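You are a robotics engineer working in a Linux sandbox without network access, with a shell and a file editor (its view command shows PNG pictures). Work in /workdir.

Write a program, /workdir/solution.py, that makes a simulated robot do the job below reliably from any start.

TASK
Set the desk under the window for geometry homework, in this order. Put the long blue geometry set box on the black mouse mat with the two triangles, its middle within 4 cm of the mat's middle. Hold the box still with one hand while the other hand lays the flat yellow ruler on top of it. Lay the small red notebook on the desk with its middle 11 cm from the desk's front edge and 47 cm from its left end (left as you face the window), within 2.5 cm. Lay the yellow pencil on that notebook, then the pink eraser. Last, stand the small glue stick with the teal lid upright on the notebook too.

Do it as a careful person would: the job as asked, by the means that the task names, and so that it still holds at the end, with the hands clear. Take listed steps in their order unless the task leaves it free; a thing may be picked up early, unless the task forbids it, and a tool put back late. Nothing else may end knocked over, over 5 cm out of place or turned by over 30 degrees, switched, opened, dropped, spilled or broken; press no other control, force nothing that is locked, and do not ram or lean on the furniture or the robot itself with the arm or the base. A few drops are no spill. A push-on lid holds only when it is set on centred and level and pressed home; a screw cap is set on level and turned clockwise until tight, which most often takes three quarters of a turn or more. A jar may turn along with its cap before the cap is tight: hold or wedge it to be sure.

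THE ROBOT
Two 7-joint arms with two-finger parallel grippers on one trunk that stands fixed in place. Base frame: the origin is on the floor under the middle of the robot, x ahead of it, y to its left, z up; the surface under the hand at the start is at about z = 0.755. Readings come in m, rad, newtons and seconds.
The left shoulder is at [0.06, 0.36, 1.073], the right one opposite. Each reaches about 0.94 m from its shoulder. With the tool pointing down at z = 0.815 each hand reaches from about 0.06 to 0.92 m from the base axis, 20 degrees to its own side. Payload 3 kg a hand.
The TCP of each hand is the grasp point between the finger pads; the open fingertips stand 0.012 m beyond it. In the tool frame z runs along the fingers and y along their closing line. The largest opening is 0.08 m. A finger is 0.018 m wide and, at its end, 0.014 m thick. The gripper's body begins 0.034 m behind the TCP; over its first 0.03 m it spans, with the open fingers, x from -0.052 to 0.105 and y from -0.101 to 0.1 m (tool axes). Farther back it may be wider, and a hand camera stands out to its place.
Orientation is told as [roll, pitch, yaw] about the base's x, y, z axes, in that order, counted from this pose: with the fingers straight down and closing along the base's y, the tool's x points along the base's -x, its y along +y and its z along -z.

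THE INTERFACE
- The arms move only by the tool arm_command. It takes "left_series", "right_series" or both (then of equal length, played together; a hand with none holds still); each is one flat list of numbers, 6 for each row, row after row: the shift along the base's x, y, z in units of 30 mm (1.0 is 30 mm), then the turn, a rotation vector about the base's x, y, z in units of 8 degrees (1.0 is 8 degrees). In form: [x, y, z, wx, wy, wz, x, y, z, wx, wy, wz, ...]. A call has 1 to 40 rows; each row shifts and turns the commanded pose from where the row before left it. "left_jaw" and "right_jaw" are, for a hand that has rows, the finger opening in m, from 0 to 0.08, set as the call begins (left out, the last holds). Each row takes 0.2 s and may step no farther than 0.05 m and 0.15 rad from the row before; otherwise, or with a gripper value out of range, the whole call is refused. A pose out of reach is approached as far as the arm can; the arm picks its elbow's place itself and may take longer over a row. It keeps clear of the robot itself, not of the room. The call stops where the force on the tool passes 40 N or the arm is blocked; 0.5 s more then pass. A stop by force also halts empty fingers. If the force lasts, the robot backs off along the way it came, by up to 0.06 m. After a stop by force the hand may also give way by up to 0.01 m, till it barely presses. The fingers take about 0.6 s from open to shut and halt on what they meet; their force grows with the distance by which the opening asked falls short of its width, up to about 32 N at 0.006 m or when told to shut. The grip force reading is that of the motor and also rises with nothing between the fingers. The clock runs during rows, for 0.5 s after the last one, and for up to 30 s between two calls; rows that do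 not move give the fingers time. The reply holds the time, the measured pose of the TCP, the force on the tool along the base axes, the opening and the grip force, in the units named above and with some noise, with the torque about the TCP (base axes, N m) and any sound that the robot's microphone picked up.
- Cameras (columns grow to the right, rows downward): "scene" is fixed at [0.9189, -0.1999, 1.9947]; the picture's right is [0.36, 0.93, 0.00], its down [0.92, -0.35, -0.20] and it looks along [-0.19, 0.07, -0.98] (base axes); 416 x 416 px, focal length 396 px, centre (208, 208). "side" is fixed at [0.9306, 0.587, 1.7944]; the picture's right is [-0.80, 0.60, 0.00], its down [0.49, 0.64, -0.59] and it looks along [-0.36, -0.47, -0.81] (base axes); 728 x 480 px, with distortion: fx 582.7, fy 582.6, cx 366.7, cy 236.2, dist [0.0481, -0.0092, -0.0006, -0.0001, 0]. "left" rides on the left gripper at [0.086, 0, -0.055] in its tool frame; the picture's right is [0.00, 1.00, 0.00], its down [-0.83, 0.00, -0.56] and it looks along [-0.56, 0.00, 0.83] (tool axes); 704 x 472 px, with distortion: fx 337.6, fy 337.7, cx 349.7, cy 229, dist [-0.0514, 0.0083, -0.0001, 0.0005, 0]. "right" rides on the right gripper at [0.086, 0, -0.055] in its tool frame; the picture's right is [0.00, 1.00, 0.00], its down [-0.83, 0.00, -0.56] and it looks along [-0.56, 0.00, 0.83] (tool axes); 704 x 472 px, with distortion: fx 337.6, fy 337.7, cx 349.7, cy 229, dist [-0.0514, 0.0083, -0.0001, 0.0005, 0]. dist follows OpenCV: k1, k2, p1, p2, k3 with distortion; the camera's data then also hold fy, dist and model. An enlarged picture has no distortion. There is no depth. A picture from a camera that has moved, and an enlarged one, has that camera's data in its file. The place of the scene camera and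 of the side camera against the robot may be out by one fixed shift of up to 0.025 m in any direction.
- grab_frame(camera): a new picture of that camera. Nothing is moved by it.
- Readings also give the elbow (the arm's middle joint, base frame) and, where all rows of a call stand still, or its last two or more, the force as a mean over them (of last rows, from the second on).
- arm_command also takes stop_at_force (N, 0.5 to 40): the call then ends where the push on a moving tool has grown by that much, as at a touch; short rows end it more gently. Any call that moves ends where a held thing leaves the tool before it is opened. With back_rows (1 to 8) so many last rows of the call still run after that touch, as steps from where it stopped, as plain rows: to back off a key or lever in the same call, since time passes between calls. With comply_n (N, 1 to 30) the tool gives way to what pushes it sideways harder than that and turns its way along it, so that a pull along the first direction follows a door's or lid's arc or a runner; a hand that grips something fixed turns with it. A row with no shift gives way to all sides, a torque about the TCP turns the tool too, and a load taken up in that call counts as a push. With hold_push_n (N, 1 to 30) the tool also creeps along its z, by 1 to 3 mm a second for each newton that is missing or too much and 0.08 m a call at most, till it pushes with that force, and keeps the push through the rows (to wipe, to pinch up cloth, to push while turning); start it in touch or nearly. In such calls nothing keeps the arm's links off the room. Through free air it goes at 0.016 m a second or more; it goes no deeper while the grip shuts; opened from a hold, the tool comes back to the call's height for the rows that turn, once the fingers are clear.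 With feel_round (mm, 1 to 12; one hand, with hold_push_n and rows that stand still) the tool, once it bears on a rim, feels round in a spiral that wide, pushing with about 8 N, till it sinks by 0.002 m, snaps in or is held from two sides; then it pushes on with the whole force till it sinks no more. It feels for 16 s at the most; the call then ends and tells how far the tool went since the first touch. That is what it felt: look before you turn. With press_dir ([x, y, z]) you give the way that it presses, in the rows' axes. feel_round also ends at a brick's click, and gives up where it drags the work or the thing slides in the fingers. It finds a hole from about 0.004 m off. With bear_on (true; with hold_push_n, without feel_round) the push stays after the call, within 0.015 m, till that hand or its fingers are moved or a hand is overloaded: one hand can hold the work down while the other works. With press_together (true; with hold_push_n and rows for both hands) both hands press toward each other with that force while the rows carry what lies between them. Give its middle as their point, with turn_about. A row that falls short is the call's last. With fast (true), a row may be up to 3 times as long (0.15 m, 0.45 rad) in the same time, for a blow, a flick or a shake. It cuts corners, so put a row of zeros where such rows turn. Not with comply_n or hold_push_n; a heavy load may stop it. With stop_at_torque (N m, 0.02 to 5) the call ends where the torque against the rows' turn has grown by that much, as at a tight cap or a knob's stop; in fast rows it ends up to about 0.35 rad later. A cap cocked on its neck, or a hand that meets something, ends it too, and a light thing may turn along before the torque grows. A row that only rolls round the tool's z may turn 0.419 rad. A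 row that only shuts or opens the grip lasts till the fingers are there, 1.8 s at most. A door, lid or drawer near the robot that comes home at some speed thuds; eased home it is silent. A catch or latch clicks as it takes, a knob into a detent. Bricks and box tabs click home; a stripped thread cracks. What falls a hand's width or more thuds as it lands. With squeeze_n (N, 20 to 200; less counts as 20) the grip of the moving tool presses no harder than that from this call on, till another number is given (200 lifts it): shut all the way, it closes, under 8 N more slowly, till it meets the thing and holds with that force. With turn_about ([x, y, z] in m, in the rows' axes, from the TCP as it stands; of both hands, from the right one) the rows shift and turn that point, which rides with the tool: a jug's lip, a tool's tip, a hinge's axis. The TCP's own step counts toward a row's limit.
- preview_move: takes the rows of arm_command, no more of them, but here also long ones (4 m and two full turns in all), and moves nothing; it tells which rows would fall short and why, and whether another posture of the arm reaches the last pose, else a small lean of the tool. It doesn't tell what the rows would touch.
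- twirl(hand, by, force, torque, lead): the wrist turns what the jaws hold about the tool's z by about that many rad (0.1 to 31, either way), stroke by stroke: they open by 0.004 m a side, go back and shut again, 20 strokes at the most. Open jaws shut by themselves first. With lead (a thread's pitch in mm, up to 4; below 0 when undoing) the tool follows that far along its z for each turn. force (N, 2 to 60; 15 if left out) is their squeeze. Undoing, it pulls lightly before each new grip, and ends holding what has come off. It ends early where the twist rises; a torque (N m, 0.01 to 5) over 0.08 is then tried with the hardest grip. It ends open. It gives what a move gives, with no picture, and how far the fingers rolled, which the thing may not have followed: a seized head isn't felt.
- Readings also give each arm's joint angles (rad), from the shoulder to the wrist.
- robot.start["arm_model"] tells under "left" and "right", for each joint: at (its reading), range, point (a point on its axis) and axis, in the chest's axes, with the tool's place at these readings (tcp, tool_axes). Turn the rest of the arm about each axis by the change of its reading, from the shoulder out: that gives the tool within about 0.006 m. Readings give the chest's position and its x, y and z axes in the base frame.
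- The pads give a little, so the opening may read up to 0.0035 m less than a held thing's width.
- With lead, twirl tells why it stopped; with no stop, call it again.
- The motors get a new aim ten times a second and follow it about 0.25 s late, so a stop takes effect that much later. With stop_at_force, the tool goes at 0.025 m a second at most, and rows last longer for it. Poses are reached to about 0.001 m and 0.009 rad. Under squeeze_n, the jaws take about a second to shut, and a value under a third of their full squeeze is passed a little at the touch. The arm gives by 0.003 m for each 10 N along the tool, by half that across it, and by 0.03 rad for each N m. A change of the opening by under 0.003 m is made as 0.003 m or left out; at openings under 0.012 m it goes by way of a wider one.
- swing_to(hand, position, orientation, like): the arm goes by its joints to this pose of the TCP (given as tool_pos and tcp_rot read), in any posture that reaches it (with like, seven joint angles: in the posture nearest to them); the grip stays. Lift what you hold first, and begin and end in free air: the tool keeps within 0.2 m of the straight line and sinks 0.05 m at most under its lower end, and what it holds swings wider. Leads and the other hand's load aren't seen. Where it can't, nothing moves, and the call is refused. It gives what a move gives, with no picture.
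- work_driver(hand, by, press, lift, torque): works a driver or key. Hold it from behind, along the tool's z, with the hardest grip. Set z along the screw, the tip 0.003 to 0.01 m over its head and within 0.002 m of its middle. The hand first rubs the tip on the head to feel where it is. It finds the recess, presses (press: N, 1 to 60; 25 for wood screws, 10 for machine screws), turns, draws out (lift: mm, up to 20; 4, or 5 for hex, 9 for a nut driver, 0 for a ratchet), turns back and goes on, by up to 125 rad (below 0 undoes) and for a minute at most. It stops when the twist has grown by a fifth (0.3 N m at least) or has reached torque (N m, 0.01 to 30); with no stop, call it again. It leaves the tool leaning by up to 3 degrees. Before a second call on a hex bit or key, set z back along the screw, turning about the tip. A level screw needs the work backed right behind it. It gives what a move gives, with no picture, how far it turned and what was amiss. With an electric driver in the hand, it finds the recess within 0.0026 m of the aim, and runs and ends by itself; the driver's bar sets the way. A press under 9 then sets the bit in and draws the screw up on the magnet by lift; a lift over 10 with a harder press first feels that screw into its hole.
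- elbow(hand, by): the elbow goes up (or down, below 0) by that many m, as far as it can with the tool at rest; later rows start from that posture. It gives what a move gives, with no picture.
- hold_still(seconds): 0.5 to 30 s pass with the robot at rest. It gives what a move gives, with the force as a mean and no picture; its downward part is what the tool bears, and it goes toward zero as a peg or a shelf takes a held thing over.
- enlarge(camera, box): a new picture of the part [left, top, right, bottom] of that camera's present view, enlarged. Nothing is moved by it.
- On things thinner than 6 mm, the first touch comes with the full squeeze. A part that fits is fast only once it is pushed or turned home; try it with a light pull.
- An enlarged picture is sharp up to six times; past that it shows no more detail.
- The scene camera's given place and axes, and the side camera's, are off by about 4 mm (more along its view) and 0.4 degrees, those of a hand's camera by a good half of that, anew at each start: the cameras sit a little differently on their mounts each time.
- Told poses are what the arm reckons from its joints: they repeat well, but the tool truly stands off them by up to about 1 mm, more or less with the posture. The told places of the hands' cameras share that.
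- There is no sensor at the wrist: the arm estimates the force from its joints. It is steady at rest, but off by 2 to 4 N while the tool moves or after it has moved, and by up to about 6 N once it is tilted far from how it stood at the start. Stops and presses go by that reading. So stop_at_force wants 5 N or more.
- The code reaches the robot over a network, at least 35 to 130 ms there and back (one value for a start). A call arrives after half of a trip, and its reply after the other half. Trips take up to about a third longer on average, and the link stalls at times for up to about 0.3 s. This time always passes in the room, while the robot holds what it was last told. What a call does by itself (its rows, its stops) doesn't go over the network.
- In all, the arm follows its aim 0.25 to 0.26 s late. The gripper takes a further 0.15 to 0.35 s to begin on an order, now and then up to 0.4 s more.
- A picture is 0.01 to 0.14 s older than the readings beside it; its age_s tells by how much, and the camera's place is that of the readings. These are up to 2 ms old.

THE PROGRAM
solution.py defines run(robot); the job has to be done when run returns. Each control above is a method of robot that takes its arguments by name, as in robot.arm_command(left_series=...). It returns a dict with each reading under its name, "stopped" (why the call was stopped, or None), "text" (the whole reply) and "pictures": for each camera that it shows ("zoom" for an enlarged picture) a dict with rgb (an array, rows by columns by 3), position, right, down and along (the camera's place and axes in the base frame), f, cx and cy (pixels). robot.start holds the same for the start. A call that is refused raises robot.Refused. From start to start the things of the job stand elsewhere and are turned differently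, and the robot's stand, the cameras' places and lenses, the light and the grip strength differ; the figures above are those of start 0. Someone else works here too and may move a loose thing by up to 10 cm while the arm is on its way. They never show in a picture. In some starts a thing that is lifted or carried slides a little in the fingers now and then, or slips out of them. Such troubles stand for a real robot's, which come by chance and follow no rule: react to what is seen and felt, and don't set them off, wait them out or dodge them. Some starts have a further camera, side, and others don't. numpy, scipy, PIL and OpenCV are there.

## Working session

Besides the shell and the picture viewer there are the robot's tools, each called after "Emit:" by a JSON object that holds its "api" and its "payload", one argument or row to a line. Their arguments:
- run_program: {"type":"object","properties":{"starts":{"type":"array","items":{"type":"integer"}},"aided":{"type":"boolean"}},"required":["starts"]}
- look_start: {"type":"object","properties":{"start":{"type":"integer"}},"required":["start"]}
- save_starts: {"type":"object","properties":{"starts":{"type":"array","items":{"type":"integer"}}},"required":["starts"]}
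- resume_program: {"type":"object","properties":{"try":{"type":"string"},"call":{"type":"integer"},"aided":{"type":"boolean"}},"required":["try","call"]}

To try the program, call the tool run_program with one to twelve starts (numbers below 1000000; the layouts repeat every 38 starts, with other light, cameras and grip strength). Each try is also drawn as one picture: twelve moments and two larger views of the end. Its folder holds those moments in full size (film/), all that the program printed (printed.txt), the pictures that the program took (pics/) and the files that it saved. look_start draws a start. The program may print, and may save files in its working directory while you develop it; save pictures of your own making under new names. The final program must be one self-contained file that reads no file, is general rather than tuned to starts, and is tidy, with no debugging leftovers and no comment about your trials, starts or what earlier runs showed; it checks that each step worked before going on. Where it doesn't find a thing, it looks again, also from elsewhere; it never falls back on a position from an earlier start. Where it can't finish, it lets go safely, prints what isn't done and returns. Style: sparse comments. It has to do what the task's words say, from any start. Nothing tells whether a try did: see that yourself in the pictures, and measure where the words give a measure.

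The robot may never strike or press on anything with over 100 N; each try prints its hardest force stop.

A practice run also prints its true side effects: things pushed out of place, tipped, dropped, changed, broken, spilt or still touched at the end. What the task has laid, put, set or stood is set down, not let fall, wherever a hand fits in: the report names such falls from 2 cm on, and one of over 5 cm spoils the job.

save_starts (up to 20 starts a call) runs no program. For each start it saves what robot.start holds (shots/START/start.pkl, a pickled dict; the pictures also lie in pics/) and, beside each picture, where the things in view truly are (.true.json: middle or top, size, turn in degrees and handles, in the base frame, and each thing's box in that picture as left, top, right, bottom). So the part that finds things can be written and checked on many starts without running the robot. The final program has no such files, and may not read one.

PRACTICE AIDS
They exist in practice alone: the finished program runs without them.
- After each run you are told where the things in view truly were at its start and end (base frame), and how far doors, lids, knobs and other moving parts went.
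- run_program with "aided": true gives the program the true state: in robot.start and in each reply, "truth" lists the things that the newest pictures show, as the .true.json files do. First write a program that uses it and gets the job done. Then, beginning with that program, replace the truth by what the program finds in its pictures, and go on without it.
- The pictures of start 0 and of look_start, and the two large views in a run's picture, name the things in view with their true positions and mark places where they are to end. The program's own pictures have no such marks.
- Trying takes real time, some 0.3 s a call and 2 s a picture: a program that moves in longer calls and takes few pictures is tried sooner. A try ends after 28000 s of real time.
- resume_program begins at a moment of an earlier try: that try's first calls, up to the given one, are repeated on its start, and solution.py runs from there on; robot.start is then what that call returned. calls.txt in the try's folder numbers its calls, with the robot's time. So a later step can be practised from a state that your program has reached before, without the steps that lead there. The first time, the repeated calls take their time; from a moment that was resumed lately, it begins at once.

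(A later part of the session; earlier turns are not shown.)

```bash
cd /workdir/dev && ls && wc -l a_motion.py b_vision.py c_scene.py d_job.py ../solution.py && cat d_job.py
```

```text
a_motion.py
a_motion_old.py
b_vision.py
b_vision_old.py
bad_box.png
bad_case.png
bad_eraser.png
bad_glue.png
bad_mat.png
bad_notebook.png
bad_pencil.png
bad_pile.png
bad_ruler.png
c_scene.py
cal.py
cam.py
col.py
d_job.py
d_job_v1.py
dat.py
dbg.py
dim.py
ds.py
e1.txt
e2.txt
ed.py
edge.py
edge2.py
er.pkl
er.py
er2.py
er3.py
er4.pkl
er4.py
er5.py
ev.py
final_v1.py
kin.py
lib0.py
m.png
mg.py
mk.sh
mont.py
o.png
o1.py
p.png
px.py
raw.py
rc.py
rel.py
sab_drop.py
sab_glue.py
sab_nb.py
sc0.png
sc1.png
sc2.png
sc3.png
sm.sh
sv.py
sv2.py
t1.py
t2.py
tr.py
   230 a_motion.py
   183 b_vision.py
   184 c_scene.py
   538 d_job.py
  1135 ../solution.py
  2270 total


# For each thing: how high over its foot it is gripped, the offsets along it, and the openings to come with.
GRIPS = {
    "box": (0.065, (0, 0.02, -0.02, 0.04, -0.04), (0.08, 0.066)),
    "ruler": (TIP, (0.025, 0.035, 0.015, 0.045, 0.005), (0.052, 0.047, 0.042)),
    "pencil": (TIP, (0, 0.015, -0.015, 0.03, -0.03, 0.045, -0.045), (0.026, 0.021, 0.016)),
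    "eraser": (TIP + 0.003, (0, 0.012, -0.012), (0.044, 0.04, 0.035)),
    "glue": (0.036, (0,), (0.056, 0.044, 0.036)),
    "fallen glue": (TIP + 0.004, (0, 0.01, -0.01), (0.046, 0.04, 0.035)),
}
# The box is a carton, so the fingers close only to just under its width.
BOX_JAW = 0.047
NOTEBOOK_PLACE = (0.11, -0.47)
# Along the notebook to the left, and across it toward the robot.
SPOTS = {"pencil": (0, 0.03), "eraser": (-0.028, -0.02), "glue": (0.036, -0.012)}
PRESSING = {"hold_push_n": 6, "stop_at_force": 20}
MOST_TRIES = 12


@dataclass
class Grip:
    """How a hand holds a thing, which faces the way of the hand unless it is held by its ends."""
    hand: str
    thing: Thing
    offset: float
    pitch: float
    opening: float
    by_ends: bool = False

    @property
    def width(self):
        return self.thing.size[0 if self.by_ends else 1]

    def pose(self, thing=None):
        thing = thing or self.thing
        z = thing.z + GRIPS[thing.kind][0]
        return pose_at(thing.point(-self.offset), z, thing.yaw + 90 * self.by_ends, self.pitch)

    def points(self, pose):
        """The hand at a pose, with the thing in it."""
        load = (self.thing.sole() - self.pose()[:3]) @ tool_axes(self.pose())
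        return np.vstack([hand_points(pose, self.width + 0.014), load @ tool_axes(pose).T + pose[:3]])


def turns(hand, thing, lengthwise=False):
    """The thing under each yaw at which the hand can close across it, or along it."""
    period = 15 if thing.round else 180
    low, high = np.array(YAW_RANGE[hand]) - 90 * lengthwise
    return [replace(thing, yaw=yaw) for yaw in np.arange(low + (thing.yaw - low) % period, high, period)]


def cheapest(options, room):
    """Of (cost, option) pairs the best option, where less than 12 mm of room(option) costs extra."""
    best, least = None, np.inf
    for cost, option in sorted(options, key=lambda pair: pair[0]):
        if cost >= least:
            break
        space = room(option)
        cost += 100 * max(0.012 - space, 0)
        if space > 0.002 and cost < least:
            best, least = option, cost
    return best


def hold_pose(box):
    box = box.facing(90)
    return pose_at(box.point(0.093), box.top - 0.012, box.yaw - 180, -15)


def cradle(hinge, tilt, depth, opening, roll=45):
    """The right hand's pose with a finger that deep under the raised end of the notebook."""
    edge = hinge + SIZES["notebook"][0] * np.r_[0, heading(180 - tilt)]
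    axes = tool_axes(pose_at((0, 0), 0, roll=roll))
    return np.r_[edge + axes[:, 2] * (depth - 0.012) + axes[:, 1] * opening / 2, roll, 0, 0]


class Handling:
    """Picks things up, carries, sets down and slides them."""

    def __init__(self, robot):
        self.arms = Arms(robot)
        self.scene = Scene(self.arms)
        self.things = self.scene.things
        self.loaded = None
        self.held_width = 0
        self.doubted = []
        self.balked = []

    def room(self, hand, pose, points, *ignored):
        """The least gap between these points and what stands in their way; none if the pose is out of reach."""
        if not reaches(hand, pose):
            return 0
        monitor = Thing("monitor", self.scene.corner + (0.58, -0.59), 90, 0.86, (1.2, 0.2, 0.5))
        others = self.scene.others(*ignored) + [monitor]
        return gap(points, [other for other in others if other.top > points[:, 2].min() + 0.001])

    def plan_grip(self, hand, thing, usable=bool, ignored=()):
        _, offsets, openings = GRIPS[thing.kind]
        # On the box, a fingertip has to find the top beside the thing.
        openings = openings[-1:] if thing.z > DESK_Z + 0.06 else openings
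        pitches = (0, -10, 10)
        grips = [Grip(hand, *choice) for choice in product(turns(hand, thing), offsets, pitches, openings)]
        if thing.name == "eraser":
            lengthwise = product(turns(hand, thing, True), pitches)
            grips += [Grip(hand, turned, 0, pitch, 0.078, by_ends=True) for turned, pitch in lengthwise]

        def cost(grip):
            pose = grip.pose()
            balks = sum(np.linalg.norm(pose[:2] - met[:2]) < 0.008 and abs(wrap(pose[5] - met[5], 180)) < 20
                        for met in self.balked)
            bend = abs(grip.pitch) / 20 + abs(pose[5] + 80 * SIDE[hand]) / 400
            return 0.05 * offsets.index(grip.offset) + bend + 0.9 * grip.by_ends + balks

        def room(grip):
            space = self.room(hand, grip.pose(), hand_points(grip.pose(), grip.opening), *ignored)
            return space if space > 0 and usable(grip) else 0

        return cheapest([(cost(grip), grip) for grip in grips], room)

    def plan_place(self, grip, goals):
        def room(goal):
            return self.room(grip.hand, grip.pose(goal), grip.points(grip.pose(goal)), goal.name)

        return cheapest([(cost + abs(grip.pose(turned)[5] + 90 * SIDE[grip.hand]) / 400, turned)
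                         for cost, goal in goals for turned in turns(grip.hand, goal, grip.by_ends)], room)

    def last_look(self, hand, thing):
        """How far the thing under the hand lies from where it was seen, along and across it."""
        first, _ = self.arms.look(hand).fit(thing, in_sight=0.3)
        second, quality = self.arms.look(hand).fit(first, in_sight=0.3)
        along, across = thing.local(second.xy)
        at_rest = abs(thing.local(first.xy)[1] - across) < 0.002
        if quality > 0.2 and at_rest and abs(along) < 0.02 and abs(across) < 0.009:
            return along, across
        # Found twice at the same place from above, it is only hard to see from here.
        if any(np.linalg.norm(thing.xy - xy) < 0.004 for xy in self.doubted):
            return 0, 0
        self.doubted.append(thing.xy)
        raise Mishap(f"the {thing.name} may have moved")

    def pick(self, grip):
        arms, hand, thing = self.arms, grip.hand, grip.thing
        arms.park(OTHER[hand])
        arms.travel(hand, at_height(grip.pose(), thing.top + 0.04), jaw=grip.opening)
        along, across = self.last_look(hand, thing)
        grip.thing = replace(thing, xy=thing.point(along * (thing.round or grip.by_ends), across))
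        flat = GRIPS[thing.kind][0] == TIP
        if arms.touch_down(hand, grip.pose(), 0.005 * flat) > (0.005 if flat else 0.008):
            self.balked.append(grip.pose())
            raise Mishap(f"a finger met something beside the {thing.name}")
        self.clasp(hand, thing.name, grip.width)
        self.loaded = hand

    def clasp(self, hand, name, width):
        jaw = BOX_JAW if name == "box" else 0
        reading = self.arms.jaws(hand, jaw)
        if not max(jaw + 0.001, width / 2) < reading < width + 0.005:
            raise Mishap(f"the {name} wasn't gripped")
        return reading

    def check_load(self, hand, name):
        if self.arms.width(hand) < self.held_width - 0.0017 or "left the tool" in str(self.arms.reply["stopped"]):
            self.loaded = None
            self.things[name] = replace(self.things[name], xy=self.arms.aim[hand][:2].copy())
            raise Mishap(f"the {name} slipped out")

    def move_loaded(self, hand, name, *way, **options):
        self.held_width = self.arms.width(hand)
        arrived = self.arms.try_move(hand, *way, **options)
        self.check_load(hand, name)
        if not arrived:
            raise Mishap(f"the {name} couldn't be carried on")

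    def carry(self, grip, goal, rise):
        """Carries a thing to over the goal on the lowest clear way."""
        hand, name = grip.hand, grip.thing.name
        here, lane, others = self.arms.aim[hand], self.scene.corner[0] + 0.1, self.scene.others(name)
        detours = ([], [(goal[0], here[1])], [(lane, here[1]), (lane, goal[1])])
        lowest = max(here[2], goal[2] + rise, grip.pose()[2] + 0.025)
        for z, detour in product(np.arange(lowest, 0.99, 0.01), detours):
            way = [at_height(here, z), *(np.r_[xy, z, goal[3:]] for xy in detour), at_height(goal, z)]
            if all(spare_reach(hand, pose) > -0.004 and gap(grip.points(pose), others) > 0.012
                   for pose in between(way, 0.015, 8)):
                return self.move_loaded(hand, name, *way, step=0.015 if grip.thing.round else 0.03)
        raise Mishap(f"there is no clear way for the {name}")

    def check_before_edge(self, grip, goal, rise):
        """Halts the glue stick short of the notebook to see that it hasn't sunk in the fingers."""
        way = np.linspace([*grip.thing.xy, DESK_Z], [*goal.xy, DESK_Z], 60)
        short = way[self.things["notebook"].distance(way) > 0.018]
        if not len(short):
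            return
        self.carry(grip, grip.pose(replace(goal, xy=short[-1, :2])), rise)
        view, hand = self.arms.look(grip.hand), self.arms.aim[grip.hand]
        flank = np.r_[hand[:2] - 0.012 * heading(hand[5]), hand[2]]
        if view.shows("teal", np.linspace(flank + (0, 0, 0.006), flank - (0, 0, 0.012), 9)).max() > 0.5:
            self.things["glue"] = replace(grip.thing, xy=hand[:2].copy())
            raise Mishap("the glue has sunk in the fingers")

    def set_down(self, grip, goal, rise):
        arms, hand, pose = self.arms, grip.hand, grip.pose(goal)
        self.carry(grip, pose, rise)
        if arms.touch_down(hand, pose) > 0.004:
            self.check_load(hand, goal.name)
            arms.touch_down(hand, pose, force=8)
        self.check_load(hand, goal.name)
        self.things[goal.name] = goal
        self.release(hand)

    def release(self, hand):
        self.arms.jaws(hand, max(self.arms.width(hand) + 0.016, 0.02))
        self.loaded = None
        self.arms.shift(hand, *-0.055 * tool_axes(self.arms.aim[hand])[:, 2], step=0.02)

    def transfer(self, hands, thing, goals, rise):
        """Takes a thing to the best of (cost, goal) pairs; False if none of the hands has room for it."""
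        for hand in hands:
            grip = self.plan_grip(hand, thing, lambda grip: self.plan_place(grip, goals))
            if grip:
                goal = self.plan_place(grip, goals)
                self.pick(grip)
                if thing.kind == "glue" and goal.z > thing.z:
                    self.check_before_edge(grip, goal, rise)
                self.set_down(grip, goal, rise)
                return True
        return False

    def drag(self, hand, thing, goal):
        """Slides a flat thing to the goal under two fingertips; False if they have no room."""
        arms, goal = self.arms, goal.facing(thing.yaw)
        acrosses = (0, 0.02, -0.02, 0.04, -0.04) if thing.name == "notebook" else (0,)
        alongs = ((0.02, 0.04), (-0.02, 0.04), (0.04, 0.02), (-0.04, 0.02))
        options = []
        for turned, (along, opening), across in product(turns(hand, thing, True), alongs, acrosses):
            way = [pose_at(end.point(along, across), thing.top + TIP, end.facing(turned.yaw).yaw + 90)
                   for end in (thing, goal)]
            cost = abs(way[1][5]) / 200 + 10 * np.linalg.norm(way[1][:2] - goal.xy - (0, 0.02))
            options.append((cost, (way, opening)))
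        plan = cheapest(options, lambda plan: min(self.room(hand, pose, hand_points(pose, plan[1]), thing.name)
                                                  for pose in plan[0]))
        if not plan:
            return False
        way, opening = plan
        arms.park(OTHER[hand])
        arms.travel(hand, moved(way[0], z=0.04), jaw=opening)
        height = arms.touch_down(hand, way[0])
        if not -0.004 < height < 0.009:
            raise Mishap(f"the {thing.name} wasn't under the fingers")
        arms.move(hand, *[moved(pose, z=height) for pose in (way[0], way[0], way[1])], step=0.005, **PRESSING)
        self.things[thing.name] = goal
        arms.shift(hand, z=0.04)
        return True

    def let_go(self):
        """Sets down what is carried, opens the hands and draws them clear."""
        arms = self.arms
        if self.loaded:
            arms.touch_down(self.loaded, at_height(arms.aim[self.loaded], DESK_Z + TIP))
            self.loaded = None
        for hand in ("right", "left"):
            if arms.aim[hand][2] < TRAVEL_Z - 0.005:
                arms.jaws(hand, max(arms.width(hand) + 0.016, 0.02))
                back = moved(arms.aim[hand], *-0.04 * tool_axes(arms.aim[hand])[:, 2])
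                arms.try_move(hand, back, drawn_in(hand, at_height(back, max(back[2], TRAVEL_Z))), step=0.02)


class Job(Handling):
    """The steps of the job. Each gives True when it has laid its thing, and False when it has only prepared."""

    def __init__(self, robot):
        super().__init__(robot)
        self.laid = set()
        self.passed = set()
        self.tries = dict.fromkeys(STEPS, 0)

    def hands(self, name):
        return STEPS[name][0], OTHER[STEPS[name][0]]

    def notebook_goal(self):
        return Thing("notebook", self.scene.corner + NOTEBOOK_PLACE, 90, DESK_Z, SIZES["notebook"])

    def free_places(self, thing, yaw):
        """(cost, goal) pairs on the bare front part of the desk, best with room for a hand all round."""
        corner, places = self.scene.corner, []
        taken = self.scene.others(thing.name) + [self.notebook_goal()] + [goal for _, goal in self.box_goals()[:1]]
        wanted = np.array([0.11 if max(thing.size[2], other.size[2]) > 0.04 else 0.035 for other in taken])
        for xy in corner + grid((0.05, 0.25), (-0.86, -0.38), step=0.02):
            goal = replace(thing, xy=xy, yaw=yaw, z=DESK_Z)
            gaps = np.array([gap(goal.sole(), [other]) for other in taken])
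            reach = spare_reach(self.hands(thing.name)[0], pose_at(xy, DESK_Z + TIP))
            if gaps.min() > 0.018 and goal.area()[0, 0] > corner[0] + 0.005 and reach > 0.03:
                places.append((5 * np.linalg.norm(xy - thing.xy) + 25 * np.maximum(wanted - gaps, 0).sum(), goal))
        return sorted(places, key=lambda pair: pair[0])

    def set_aside(self, thing):
        """Carries a thing to a free place, or else slides it there; True if either could be done."""
        self.laid.discard(thing.name)
        hands = self.hands(thing.name)
        if self.transfer(hands, thing, self.free_places(thing, 90)[:40], 0.025):
            return True
        others = [other for other in self.scene.others(thing.name) if other.top > thing.z + 0.001]
        least = min(gap(thing.sole(), others), 0.005) - 0.001
        for _, goal in self.free_places(thing, thing.yaw) if thing.name in ("ruler", "pencil") else ():
            if all(gap(replace(thing, xy=xy).sole(), others) > least for xy in np.linspace(thing.xy, goal.xy, 12)):
                if any(self.drag(hand, thing, goal) for hand in hands):
                    return True
        return False

    def make_room(self, thing):
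        """Frees a thing that can't be gripped where it is, by moving it or a neighbour."""
        neighbours = sorted((other for other in self.scene.others(thing.name) if other.name in GRIPS),
                            key=lambda other: gap(thing.sole(), [other]))
        if not self.set_aside(thing):
            if not any(self.move_away(other.name) for other in neighbours[:2]):
                raise Mishap(f"there is no room to move the {thing.name}")
            self.move_away(thing.name)
        return False

    def move_away(self, name):
        return self.set_aside(self.scene.find(STEPS[name][0], name))

    def box_goals(self):
        mat = self.things["mat"]
        goals = [(abs(yaw - 90) / 100 + 15 * back, Thing("box", mat.xy - (back, 0), yaw, mat.top, SIZES["box"]))
                 for yaw, back in product(range(80, 135, 5), (0, 0.008, 0.016, 0.024))]
        return sorted([pair for pair in goals if self.suits_both_hands(pair[1], 0.007)], key=lambda pair: pair[0])

    def put_box(self, box):
        goals = self.box_goals()
        if not goals:
            raise Mishap("the hands don't both reach the mat")
        for thing in self.scene.named("ruler", "pencil", "eraser", "glue"):
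            if thing.name not in self.laid and self.hems_in(goals[0][1], thing) and self.move_away(thing.name):
                return False
        return self.transfer(["right"], box, goals, 0.03) or self.make_room(box)

    def hems_in(self, box, thing):
        """Whether the box, once it is there, would leave no room to grip the thing."""
        def clears_box(grip):
            return gap(hand_points(grip.pose(), grip.opening), [box]) > 0.008

        near = gap(thing.sole(), [box]) < 0.12
        return near and not self.plan_grip(STEPS[thing.name][0], thing, clears_box, ignored=["box"])

    def suits_both_hands(self, box, margin=0):
        box = box.facing(90)
        hold, lay = hold_pose(box), pose_at(box.point(-0.05), box.top + 0.06, box.yaw)
        room = self.room("left", hold, hand_points(hold, 0.08), "box")
        return min(spare_reach("left", hold), spare_reach("right", lay), room) > margin

    def lay_ruler(self, ruler):
        arms, box = self.arms, self.things["box"].facing(90)
        grip = self.plan_grip("right", ruler)
        if not grip:
            return self.make_room(ruler)
        self.pick(grip)
        goal = replace(ruler, xy=box.point(min(-0.025, grip.offset - 0.04)), yaw=box.yaw, z=box.top)
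        self.carry(grip, grip.pose(replace(goal, xy=box.xy + (-0.16, -0.14), z=DESK_Z)), 0.04)
        hold = hold_pose(box)
        back = -tool_axes(hold)[:, 2]
        arms.travel("left", moved(hold, *0.05 * back), jaw=0.08)
        arms.move("left", hold, step=0.003, stop_at_force=8)
        self.clasp("left", "box", box.size[1])
        self.set_down(grip, goal, 0.05)
        arms.shift("right", x=-0.1, y=-0.15)
        self.release("left")
        return True

    def lay_notebook(self, notebook):
        goal = self.notebook_goal()
        if notebook.tilt:
            self.pull_flat(notebook)
            return False
        if notebook.z < DESK_Z + 0.02:
            return self.drag("left", notebook, goal) or self.slide_without_glue()
        for thing in self.scene.named(*SPOTS):
            if gap(thing.sole(), [goal]) < 0.01 and self.move_away(thing.name):
                return False
        # It is too wide for the jaws, so it is slid over the edge of the pile and taken by its faces.
        pile = self.things["pile"].facing(0, 90)
        ledge = replace(notebook, xy=pile.point(-0.045, -pile.size[1] / 2) + (0, 0.028), yaw=90)
        if np.linalg.norm(notebook.xy - ledge.xy) > 0.009 or abs(wrap(notebook.yaw - 90, 180)) > 5:
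            if not self.drag("left", notebook, ledge):
                raise Mishap("there is no room to slide the notebook")
            return False
        self.scoop(notebook)
        self.lower_notebook(goal)
        return True

    def pull_flat(self, notebook):
        """Draws the notebook away from the pile that it leans on."""
        arms, start = self.arms, pose_at(notebook.point(-0.02), notebook.top + TIP)
        arms.travel("left", moved(start, z=0.04), jaw=0.012)
        arms.touch_down("left", start, 0.03)
        arms.try_move("left", moved(arms.aim["left"], *-0.075 * heading(notebook.yaw)), step=0.003, **PRESSING)
        self.things["notebook"] = replace(notebook, xy=notebook.point(-0.06))
        arms.shift("left", z=0.06)

    def slide_without_glue(self):
        if not self.move_away("glue"):
            raise Mishap("there is no room to slide the notebook")
        return False

    def scoop(self, notebook):
        arms = self.arms
        hinge = np.r_[notebook.facing(90).point(-notebook.size[0] / 2) + (0, notebook.size[0]), notebook.z]
        under = moved(cradle(hinge, 0, 0.024, 0.075), z=-0.004)
        arms.park("left")
        arms.travel("right", moved(under, y=-0.04), jaw=0.075, step=0.03)
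        arms.move("right", under, step=0.005, stop_at_force=8)
        arms.move("right", *(cradle(hinge, tilt, 0.026, 0.075) for tilt in range(0, 46, 3)), step=0.01)
        arms.move("right", cradle(hinge, 45, 0.026, 0.013), step=0.003, jaw=0)
        self.clasp("right", "notebook", notebook.size[2])
        self.loaded = "right"

    def lower_notebook(self, goal):
        arms, length = self.arms, goal.size[0]
        # Its lower end creeps to the left while the upper one is let down.
        over = cradle(np.r_[goal.xy + (0, length / 2 - 0.024), DESK_Z], 45, 0.026, 0.013)
        raised = moved(arms.aim["right"], z=0.02)
        self.move_loaded("right", "notebook", raised, at_height(over, raised[2]), moved(over, z=0.025), step=0.02)
        height = over[2] + arms.touch_down("right", over, 0.012) - DESK_Z
        self.check_load("right", "notebook")
        run = height - goal.size[2] * np.sqrt(0.125)
        hinge = np.r_[over[:2] + (0, 2 * run - height), DESK_Z]
        depth = length + 0.012 - run * np.sqrt(2)
        self.loaded = None
        self.things["notebook"] = goal
        arms.move("right", cradle(hinge, 38, depth, 0.06), jaw=0.06, step=0.004, rest=2)
        arms.move("right", *(cradle(hinge + (0, 0.004, 0), tilt, 0.023, 0.08, roll)
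                             for tilt, roll in ((30, 45), (22, 45), (16, 42), (12, 38))), jaw=0.08, step=0.005)
        arms.shift("right", y=-0.028, step=0.004)
        arms.shift("right", y=-0.01, z=0.06, step=0.02)

    def stand_up(self, glue):
        """Stands the fallen glue stick up at the desk's front by pitching the hand through a right angle."""
        place = self.scene.corner + (0.085, -0.69)
        grip = Grip("right", replace(glue, yaw=62 + wrap(glue.yaw + 180 - 62)), 0.011, -22, 0.046)
        if self.room("right", grip.pose(), hand_points(grip.pose(), grip.opening)) < 0.005:
            goals = [(0, replace(glue, xy=place, yaw=0, z=DESK_Z))]
            if not self.transfer(self.hands("glue"), glue, goals, 0.025):
                self.make_room(glue)
            return
        self.pick(grip)
        self.carry(grip, grip.pose(replace(grip.thing, xy=place, yaw=180, z=DESK_Z)), 0.04)
        upright = pose_at(place, DESK_Z + 0.042, 180, 68)
        self.move_loaded("right", "glue", moved(upright, z=0.035))
        self.arms.touch_down("right", upright, 0.008)
        self.check_load("right", "glue")
        self.things["glue"] = Thing("glue", place, 0, DESK_Z, SIZES["glue"])
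        self.release("right")
        self.arms.move("right", pose_at(place - (0.03, 0), 0.87, 180, 45), pose_at(place, TRAVEL_Z, 180), step=0.02)

    def put_on_notebook(self, thing):
        if thing.kind == "fallen glue":
            self.stand_up(thing)
            return False
        if thing.name != "glue" and "glue" in self.laid and self.move_away("glue"):
            return False
        notebook, best = self.things["notebook"].facing(90), np.array(SPOTS[thing.name])
        leeway = max((notebook.size[0] - thing.size[0]) / 2 - 0.008, 0)
        laid = replace(thing, yaw=notebook.yaw, z=notebook.top)
        goals = [(20 * np.linalg.norm(spot - best), replace(laid, xy=notebook.point(*spot)))
                 for spot in [best, *grid((-leeway, leeway), (-0.026, 0.026))]]
        rise = 0.04 if thing.name == "pencil" else 0.016
        return self.transfer(self.hands(thing.name), thing, goals, rise) or self.make_room(thing)

    def is_done(self, name):
        """Whether a thing was laid and was last seen in its place. A step's first check is the stricter one."""
        thing, base = self.things.get(name), self.things.get({"box": "mat", "ruler": "box"}.get(name, "notebook"))
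        if not (name in self.laid and thing and base):
            return False
        strict = name not in self.passed and self.tries[name] < MOST_TRIES - 4
        if name == "notebook":
            off = np.linalg.norm(thing.xy - self.notebook_goal().xy)
            return thing.z < DESK_Z + 0.002 and off < (0.008 if strict else 0.016)
        if name == "box":
            off = np.linalg.norm(thing.xy - base.xy)
            return off < 0.031 and self.suits_both_hands(thing) if strict else off < 0.036
        on_top = abs(thing.z - base.top) < 0.004 and base.covers(thing.xy, 0.01 if strict else 0.006)
        return on_top and thing.kind == name

    def see_to(self, name):
        """Looks at a thing; True if its step is done, else it works at that step."""
        hand, action = STEPS[name][:2]
        try:
            thing = self.scene.find(hand, name)
            if self.is_done(name):
                self.passed.add(name)
                return True
            if self.undone()[0] == name:
                self.laid.discard(name)
                self.passed.discard(name)
                if action(self, thing):
                    self.laid.add(name)
        except Mishap as mishap:
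            print(f"Trying again: {mishap}.")
            self.let_go()
        self.tries[name] += 1 if name in self.things else 4
        return False

    def undone(self):
        return [name for name in STEPS if not self.is_done(name)]

    def do(self):
        """Works through the steps, going back to any that comes undone, and looks them all over at the end."""
        self.scene.survey()
        names = list(STEPS)
        pending = names
        while pending and self.tries[pending[0]] < MOST_TRIES:
            if self.see_to(pending[0]):
                pending = pending[1:]
            else:
                pending = names[min(map(names.index, self.undone() + pending[:1])):] + names


STEPS = {
    "box": ("right", Job.put_box, "the box on the mat"),
    "ruler": ("right", Job.lay_ruler, "the ruler on the box"),
    "notebook": ("left", Job.lay_notebook, "the notebook at its place"),
    "pencil": ("right", Job.put_on_notebook, "the pencil on the notebook"),
    "eraser": ("right", Job.put_on_notebook, "the eraser on the notebook"),
    "glue": ("left", Job.put_on_notebook, "the glue stick on the notebook"),
}


def run(robot):
    job = Job(robot)
    try:
        job.do()
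        for hand in SIDE:
            job.arms.park(hand)
    except (Mishap, robot.Refused) as trouble:
        print(f"Stopped: {trouble}.")
        job.let_go()
    undone = ", ".join(STEPS[name][2] for name in job.undone())
    print(f"Not done: {undone}." if undone else "The desk is set.")
```

```bash
cd /workdir && ls runs | tail -20; awk '{print}' runs/020_start21/log.txt | tail -150 | cut -c1-220
```

```text
018_start35
018_start36
018_start37
018_start4
019_start1001
019_start1002
019_start1003
019_start1004
019_start1005
019_start1006
019_start1007
019_start1008
019_start1009
019_start1010
020_start21
020_start23
020_start25
020_start29
020_start32
020_start35
 496.3    set_down/release right [0.5163, 0.0652, 0.8354] [0.0, 0.0, 91.0] F [0.5, 0.5, 1.1] w 0.0218 0.0 
 496.3 == step pencil 2
 500.5    view/travel right [0.5072, 0.0657, 0.9741] [0.0, 15.0, 0.0] F [0.8, -1.2, 0.9] w 0.08 0.0 
 500.5    truth pencil [0.506, -0.156, 0.758] -> [0.519, 0.055, 0.772] yaw -89.0 tilt 0
 500.5 pic 50 look_pencil right
 500.5      spot pencil [0.52, 0.066] 91 z0.768 err [1.0, 11.0] dz 0 q 0.85 x1.63
 500.5 == done pencil
 500.5 == step eraser 2
 503.3    view/travel right [0.5374, -0.0893, 0.9725] [0.0, 15.0, 0.0] F [-0.3, -1.4, 0.5] w 0.08 0.0 
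 503.3 pic 51 look_eraser right
 503.3      spot eraser [0.546, -0.089] 119 z0.755 err [0.0, 2.0] dz 0 q 1.00 x1.47
 503.3      spot ruler [0.799, -0.015] 77 z0.758 err [101.0, 1.0] dz -85 q 0.45 x0.93
 503.3 grip (119, 0, 0, 0.044, 0.033)
 510.6    pick/travel right [0.5462, -0.089, 0.8128] [0.0, -0.0, 119.0] F [0.1, 0.1, 2.3] w 0.045 0.1 
 510.6 pic 52 near_eraser right
 510.6      near eraser [0.543, -0.088] 119 z0.755 err [-3.0, 3.0] dz 0 q 0.84 shift [1.8 2.5]
 510.6 pic 53 near_eraser right
 510.6      near eraser [0.543, -0.088] 119 z0.755 err [-3.0, 3.0] dz 0 q 0.78 shift [-0.   0.3]
 514.8    pick/touch_down right [0.5441, -0.0902, 0.7701] [-0.0, -0.0, 119.0] F [0.0, -1.1, 2.4] w 0.0449 0.0 
 517.8    clasp/jaws right [0.544, -0.0903, 0.7701] [0.0, -0.0, 119.0] F [0.3, -0.9, 0.4] w 0.0239 17.5 
 520.5    carry/move_loaded right [0.5725, 0.0342, 0.7993] [0.0, 0.0, 91.0] F [0.3, -0.1, 0.0] w 0.0239 17.6 
 522.8    set_down/touch_down right [0.5732, 0.0343, 0.7836] [0.0, 0.0, 91.0] F [-0.3, 0.7, 0.1] w 0.0239 18.3  STOP row 9 (right hand): touch; the commanded pose now l err [0.001, -0.0, 0.005, 0.0, 0.229, 0.364]
 525.0    release/jaws right [0.5732, 0.0344, 0.7836] [0.0, 0.0, 91.0] F [-0.3, 0.6, 0.6] w 0.0399 0.0 
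 526.3    set_down/release right [0.5728, 0.0343, 0.8383] [0.0, 0.0, 91.0] F [0.3, 0.1, -0.3] w 0.0399 0.1 
 526.3 == step eraser 3
 530.5    view/travel right [0.5628, 0.0347, 0.9863] [0.0, 15.0, 0.0] F [0.2, 0.0, 0.8] w 0.08 0.1 
 530.5    truth box [0.704, 0.007, 0.8] -> [0.712, 0.002, 0.8] yaw 82.0 tilt 0
 530.5    truth ruler [0.698, -0.016, 0.844] -> [0.709, -0.022, 0.844] yaw 82.0 tilt 0
 530.5    truth eraser [0.546, -0.091, 0.764] -> [0.574, 0.033, 0.777] yaw 91.0 tilt 0
 530.5 pic 54 look_eraser right
 530.5      spot eraser [0.574, 0.035] 92 z0.768 err [0.0, 2.0] dz 0 q 1.00 x1.47
 530.5      spot ruler [0.798, -0.01] 82 z0.758 err [89.0, 12.0] dz -85 q 0.42 x0.88
 530.5 == done eraser
 530.5 == step glue 0
 535.4    park/travel right [0.3591, -0.4809, 1.0496] [0.0, 0.0, 0.0] F [0.4, -1.1, 0.9] w 0.08 0.1 
 538.8    view/travel left [0.6492, 0.1271, 1.015] [0.0, 15.0, 0.0] F [1.0, 1.4, 1.4] w 0.08 0.1  DRIFT [-0.0008, -0.0016, -0.002, 0.0, 0.298, 0.1146]
 538.8 pic 55 look_glue left
 538.8      spot glue [0.665, 0.15] 37 z0.755 err [1.0, -0.0] dz 0 q 1.00 x1.66
 538.8      spot pile [0.612, 0.24] 96 z0.755 err [13.0, -122.0] dz -38 q 0.25 x0.52
 538.8      spot box [0.714, 0.003] 82 z0.758 err [2.0, 1.0] dz 0 q 0.59 x1.40
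 538.8      spot ruler [0.712, -0.021] 82 z0.843 err [3.0, 1.0] dz 0 q 0.94 x1.96
 538.8 == step box 2
 543.1    park/travel left [0.3594, 0.4791, 1.0483] [0.0, 0.0, 0.0] F [0.9, 0.8, 0.0] w 0.08 0.0 
 547.3    view/travel right [0.6806, -0.0094, 1.0425] [0.0, 15.0, 0.0] F [-0.1, 0.3, 0.5] w 0.08 0.0 
 547.3 pic 56 look_box right
 547.3      spot box [0.713, 0.003] 82 z0.758 err [1.0, 1.0] dz 0 q 0.72 x1.71
 547.3      spot mat [0.7, 0.003] 77 z0.755 err [0.0, 2.0] dz 0 q 0.63 x1.67
 547.3 == done box
 547.3 == step ruler 3
 549.3    view/travel right [0.6881, -0.0279, 1.046] [0.0, 15.0, 0.0] F [0.2, -0.2, 0.6] w 0.08 0.2 
 549.3 pic 57 look_ruler right
 549.3      spot ruler [0.711, -0.021] 82 z0.843 err [2.0, 1.0] dz 0 q 1.00 x2.08
 549.3 == done ruler
 549.3 == step notebook 3
 554.0    park/travel right [0.3596, -0.4803, 1.0499] [0.0, 0.0, 0.0] F [0.2, -0.5, 0.9] w 0.08 0.0 
 557.6    view/travel left [0.5358, 0.0653, 0.9683] [0.0, 15.0, 0.0] F [0.0, 2.6, 0.9] w 0.08 0.1 
 557.6 pic 58 look_notebook left
 557.6      spot notebook [0.547, 0.066] 90 z0.755 err [1.0, 0.0] dz 0 q 0.70 x2.00
 557.6 == done notebook
 557.6 == step pencil 2
 562.1    park/travel left [0.3594, 0.4787, 1.0485] [-0.0, 0.0, 0.0] F [1.1, 1.1, 0.2] w 0.08 0.0 
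 566.1    view/travel right [0.5089, 0.066, 0.9746] [0.0, 15.0, 0.0] F [0.1, -0.7, 0.0] w 0.08 0.1 
 566.1 pic 59 look_pencil right
 566.1      spot pencil [0.52, 0.066] 91 z0.768 err [0.0, 11.0] dz 0 q 0.83 x1.60
 566.1 == done pencil
 566.1 == step eraser 3
 568.5    view/travel right [0.5634, 0.035, 0.9856] [0.0, 15.0, 0.0] F [-0.5, -0.3, 0.6] w 0.08 0.0 
 568.5 pic 60 look_eraser right
 568.5      spot eraser [0.574, 0.035] 91 z0.768 err [-0.0, 2.0] dz 0 q 1.00 x1.47
 568.5      spot ruler [0.814, -0.011] 82 z0.755 err [105.0, 11.0] dz -88 q 0.47 x0.97
 568.5 == done eraser
 568.5 == step glue 1
 573.4    park/travel right [0.359, -0.48, 1.0502] [0.0, 0.0, 1.0] F [0.8, -0.9, -0.4] w 0.08 0.0 
 576.8    view/travel left [0.6546, 0.1495, 1.0147] [0.0, 15.0, 1.0] F [0.7, 1.2, 0.2] w 0.08 0.1 
 576.8 pic 61 look_glue left
 576.8      spot glue [0.665, 0.15] 31 z0.755 err [1.0, -0.0] dz 0 q 1.00 x1.66
 576.8      spot pile [0.614, 0.24] 97 z0.755 err [15.0, -122.0] dz -38 q 0.26 x0.55
 576.8 grip (-29, 0, -10, 0.056, 0.005)
 581.6    pick/travel left [0.6653, 0.1492, 0.8557] [-0.0, -10.0, -29.0] F [-0.5, -0.5, 1.0] w 0.056 0.1 
 581.6 pic 62 near_glue left
 581.6      near glue [0.663, 0.151] -8 z0.755 err [-1.0, 1.0] dz 0 q 0.95 shift [-2.1 -0.2]
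 581.6 pic 63 near_glue left
 581.6      near glue [0.663, 0.151] -10 z0.755 err [-1.0, 1.0] dz 0 q 0.95 shift [ 0.3 -0.3]
 587.4    pick/touch_down left [0.6637, 0.1494, 0.7878] [-0.0, -10.0, -29.0] F [-0.2, 1.4, -1.0] w 0.056 0.1  DRIFT [0.0003, -0.0011, -0.0032, -0.1146, 0.4889, 0.3199]
 591.0    clasp/jaws left [0.6638, 0.1495, 0.7879] [-0.0, -10.0, -29.0] F [-0.1, 1.3, -1.1] w 0.0257 18.0 
 594.1    carry/move_loaded left [0.6148, 0.1265, 0.8218] [0.0, -10.0, -90.0] F [2.7, 1.6, 3.9] w 0.0237 10.2 
 594.1 !! Trying again: the glue slipped out.
 596.9    let_go/jaws left [0.6145, 0.1265, 0.822] [0.0, -10.0, -90.0] F [0.9, 1.7, -0.4] w 0.0393 0.1 
 598.7    see_to/let_go left [0.614, 0.1343, 0.9303] [-0.0, -10.0, -90.0] F [0.8, 1.2, -0.6] w 0.0393 0.1 
 598.7 == step glue 2
 603.1    view/travel left [0.6036, 0.1267, 1.0171] [0.0, 16.0, 1.0] F [0.8, 1.9, -0.8] w 0.0793 0.1 
 603.1    truth glue [0.664, 0.15, 0.78] -> [0.611, 0.132, 0.782] yaw -138.0 tilt 7
 603.1 pic 64 look_glue left
 603.1      spot glue [0.611, 0.132] 5 z0.755 err [-0.0, 0.0] dz 1 q 1.00 x1.66
 603.1 grip (-70, 0, 0, 0.056, 0.008)
 608.7    pick/travel left [0.6104, 0.1302, 0.8582] [0.0, 0.0, -70.0] F [0.4, 2.2, 0.8] w 0.0563 0.1 
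 608.7 pic 65 near_glue left
 608.7      near glue [0.609, 0.13] -80 z0.755 err [-2.0, -2.0] dz 1 q 0.85 shift [ 1.5 -2.7]
 608.7 pic 66 near_glue left
 608.7      near glue [0.609, 0.13] -73 z0.755 err [-2.0, -2.0] dz 1 q 0.79 shift [0.5 0.3]
 614.4    pick/touch_down left [0.6088, 0.1297, 0.79] [0.0, 0.0, -70.0] F [0.8, 2.0, 2.3] w 0.0563 0.1 
 618.1    clasp/jaws left [0.6089, 0.1297, 0.7902] [0.0, 0.0, -70.0] F [0.7, 2.1, 2.4] w 0.0259 17.5 
 620.1    carry/move_loaded left [0.5583, 0.1023, 0.8296] [0.0, 0.0, -90.0] F [1.9, 1.5, 1.0] w 0.0259 17.8 
 623.5    set_down/touch_down left [0.5592, 0.1026, 0.8037] [-0.0, 0.0, -90.0] F [0.4, 3.0, 1.2] w 0.0259 17.5  STOP row 14 (left hand): touch; the commanded pose now l err [0.0, 0.0, 0.005, -0.115, 0.286, 0.687]
 625.9    release/jaws left [0.5592, 0.1026, 0.8037] [-0.0, 0.0, -90.0] F [0.4, 3.1, 1.1] w 0.0419 0.0 
 627.1    set_down/release left [0.5585, 0.1026, 0.859] [0.0, 0.0, -90.0] F [1.1, 2.5, -0.5] w 0.0419 0.2 
 627.1 == step glue 3
 631.1    view/travel left [0.5488, 0.1024, 1.0292] [0.0, 15.0, 0.0] F [2.6, 2.5, 0.9] w 0.08 0.1 
 631.1    truth glue [0.611, 0.132, 0.782] -> [0.56, 0.103, 0.794] yaw -162.0 tilt 0
 631.1 pic 67 look_glue left
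 631.1      spot glue [0.561, 0.103] -94 z0.768 err [1.0, -0.0] dz 0 q 1.00 x1.67
 631.1 == done glue
 631.1 == step box 2
 635.2    park/travel left [0.3593, 0.4801, 1.0486] [-0.0, 1.0, 0.0] F [0.0, 0.9, 0.5] w 0.08 0.0 
 639.2    view/travel right [0.6797, -0.0091, 1.0429] [0.0, 15.0, 0.0] F [-0.3, -1.7, -0.2] w 0.08 0.1 
 639.2 pic 68 look_box right
 639.2      spot box [0.713, 0.003] 82 z0.758 err [1.0, 1.0] dz 0 q 0.74 x1.77
 639.2 == done box
 639.2 == step ruler 3
 641.2    view/travel right [0.6877, -0.0272, 1.046] [0.0, 15.0, 0.0] F [-0.5, 0.2, 0.5] w 0.08 0.0 
 641.2 pic 69 look_ruler right
 641.2      spot ruler [0.71, -0.021] 83 z0.843 err [1.0, 1.0] dz 0 q 1.00 x2.08
 641.2 == done ruler
 641.2 == step notebook 3
 645.9    park/travel right [0.36, -0.4794, 1.0502] [0.0, 0.0, 1.0] F [0.3, 0.9, 1.1] w 0.08 0.0 
 649.5    view/travel left [0.5356, 0.0655, 0.9684] [0.0, 15.0, 0.0] F [-1.3, 1.0, 2.7] w 0.08 0.1 
 649.5 pic 70 look_notebook left
 649.5      spot notebook [0.547, 0.066] 90 z0.755 err [1.0, 0.0] dz 0 q 0.57 x1.64
 649.5      spot glue [0.561, 0.103] -19 z0.768 err [1.0, 0.0] dz 0 q 0.60 x1.00
 649.5 == done notebook
 649.5 == step pencil 2
 653.8    park/travel left [0.3591, 0.4798, 1.0488] [0.0, 0.0, 0.0] F [0.8, 0.4, 2.5] w 0.08 0.1 
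 658.0    view/travel right [0.51, 0.0666, 0.9747] [0.0, 15.0, 1.0] F [0.1, -0.7, 1.4] w 0.08 0.1 
 658.0 pic 71 look_pencil right
 658.0      spot pencil [0.521, 0.066] 91 z0.768 err [1.0, 11.0] dz 0 q 0.83 x1.59
 658.0 == done pencil
 658.0 == step eraser 3
 660.3    view/travel right [0.5635, 0.0361, 0.9859] [0.0, 16.0, 1.0] F [0.0, -1.2, 0.5] w 0.08 0.0 
 660.3 pic 72 look_eraser right
 660.3      spot eraser [0.574, 0.035] 92 z0.768 err [0.0, 2.0] dz 0 q 1.00 x1.47
 660.3      spot ruler [0.813, -0.011] 82 z0.755 err [104.0, 11.0] dz -88 q 0.43 x0.90
 660.3 == done eraser
 660.3 == step glue 3
 664.8    park/travel right [0.3596, -0.4786, 1.0504] [0.0, 0.0, 1.0] F [0.3, 0.4, 0.0] w 0.08 0.1 
 668.0    view/travel left [0.5512, 0.102, 1.0288] [0.0, 15.0, 1.0] F [0.5, 0.8, 0.4] w 0.08 0.0 
 668.0 pic 73 look_glue left
 668.0      spot glue [0.561, 0.103] 6 z0.768 err [1.0, -0.0] dz 0 q 1.00 x1.67
 668.0 == done glue
 672.2    park/travel left [0.3593, 0.4801, 1.0488] [-0.0, 0.0, 0.0] F [-0.3, 1.1, -0.6] w 0.08 0.0 
 672.2 !! The desk is set.
```

```bash
cd /workdir && grep -nE "truth (mat|box|pencil|ruler)|drag|== step|!!" runs/020_start21/log.txt | cut -c1-200 | awk '{ if ($2+0 > 200 || $1 ~ /:[0-9]/) print }' | head -90
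```

```text
154: 202.1    truth box [0.486, -0.325, 0.797] -> [0.724, -0.068, 0.8] yaw 90.0 tilt 0
158: 202.1 == step ruler 2
181: 249.5 == step ruler 3
184: 257.6    truth ruler [0.647, -0.324, 0.756] -> [0.724, -0.091, 0.844] yaw 90.0 tilt 0
188: 257.6 == step notebook 0
194: 268.4    drag/travel left [0.5598, 0.3891, 0.8702] [0.0, 1.0, 2.0] F [-0.2, 1.7, 1.4] w 0.04 0.0 
195: 273.1    drag/touch_down left [0.5593, 0.3888, 0.8286] [0.0, 1.0, 2.0] F [0.0, 0.8, 0.6] w 0.04 0.0  STOP row 19 (left hand): touch; the commanded pose now l err [-0.001, 0.001, 0.005, 0.057, 0.5
196: 278.3    lay_notebook/drag left [0.5709, 0.2863, 0.8284] [0.0, 0.0, 0.0] F [-0.5, 4.0, 6.6] w 0.0396 0.1 
197: 279.3    lay_notebook/drag left [0.5694, 0.2861, 0.8652] [0.0, 0.0, 0.0] F [0.4, 2.5, -0.7] w 0.04 0.0  DRIFT [-0.0018, 0.0013, -0.0034, 0.1146, 0.1146, 0.2865]
198: 279.3 == step notebook 1
216: 317.9 == step notebook 2
223: 330.2    drag/travel left [0.5472, 0.0952, 0.8201] [0.0, 0.0, 1.0] F [0.3, 2.2, 1.1] w 0.04 0.1 
224: 334.6    drag/touch_down left [0.5479, 0.0955, 0.7805] [0.0, 0.0, 1.0] F [0.8, 1.0, 1.4] w 0.04 0.0  STOP row 19 (left hand): touch; the commanded pose now l err [0.001, 0.001, 0.005, 0.115, 0.28
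225: 336.0    lay_notebook/drag left [0.5475, 0.087, 0.7806] [0.0, 0.0, 0.0] F [0.6, 4.6, 5.0] w 0.04 0.1  DRIFT [0.0015, 0.002, 0.0001, 0.0, 0.1146, 0.4011]
226: 337.1    lay_notebook/drag left [0.5469, 0.0862, 0.8187] [0.0, 0.0, 0.0] F [-0.2, 0.7, -0.7] w 0.04 0.0 
227: 337.1 == step notebook 3
234: 339.7 == step pencil 0
253: 371.3 == step pencil 1
255: 375.5    truth pencil [0.538, -0.124, 0.758] -> [0.516, 0.054, 0.772] yaw -89.0 tilt 0
259: 375.5 == step eraser 0
274: 402.9 !! Trying again: SAB ('eraser', 'notebook', 0, 0.02, 10, 1).
277: 407.3 == step eraser 1
279: 411.7    truth box [0.724, -0.067, 0.8] -> [0.703, 0.008, 0.8] yaw 76.0 tilt 0
280: 411.7    truth mat [0.721, -0.07, 0.756] -> [0.7, 0.001, 0.756] yaw -103.0 tilt 0
281: 411.7    truth ruler [0.724, -0.091, 0.844] -> [0.696, -0.015, 0.844] yaw 75.0 tilt 0
282: 411.7    truth pencil [0.516, 0.054, 0.772] -> [0.508, 0.054, 0.772] yaw -91.0 tilt 0
291: 411.7 !! make_room eraser
292: 411.7 !! set_aside eraser
298: 414.5 !! set_aside pencil
312: 444.2    truth pencil [0.508, 0.054, 0.772] -> [0.506, -0.156, 0.758] yaw -90.0 tilt 0
317: 444.2 !! set_aside eraser
331: 467.2 == step pencil 1
349: 496.3 == step pencil 2
351: 500.5    truth pencil [0.506, -0.156, 0.758] -> [0.519, 0.055, 0.772] yaw -89.0 tilt 0
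355: 500.5 == step eraser 2
372: 526.3 == step eraser 3
374: 530.5    truth box [0.704, 0.007, 0.8] -> [0.712, 0.002, 0.8] yaw 82.0 tilt 0
375: 530.5    truth ruler [0.698, -0.016, 0.844] -> [0.709, -0.022, 0.844] yaw 82.0 tilt 0
381: 530.5 == step glue 0
389: 538.8 == step box 2
396: 547.3 == step ruler 3
401: 549.3 == step notebook 3
407: 557.6 == step pencil 2
413: 566.1 == step eraser 3
419: 568.5 == step glue 1
434: 594.1 !! Trying again: the glue slipped out.
437: 598.7 == step glue 2
454: 627.1 == step glue 3
460: 631.1 == step box 2
466: 639.2 == step ruler 3
471: 641.2 == step notebook 3
478: 649.5 == step pencil 2
484: 658.0 == step eraser 3
490: 660.3 == step glue 3
497: 672.2 !! The desk is set.
```

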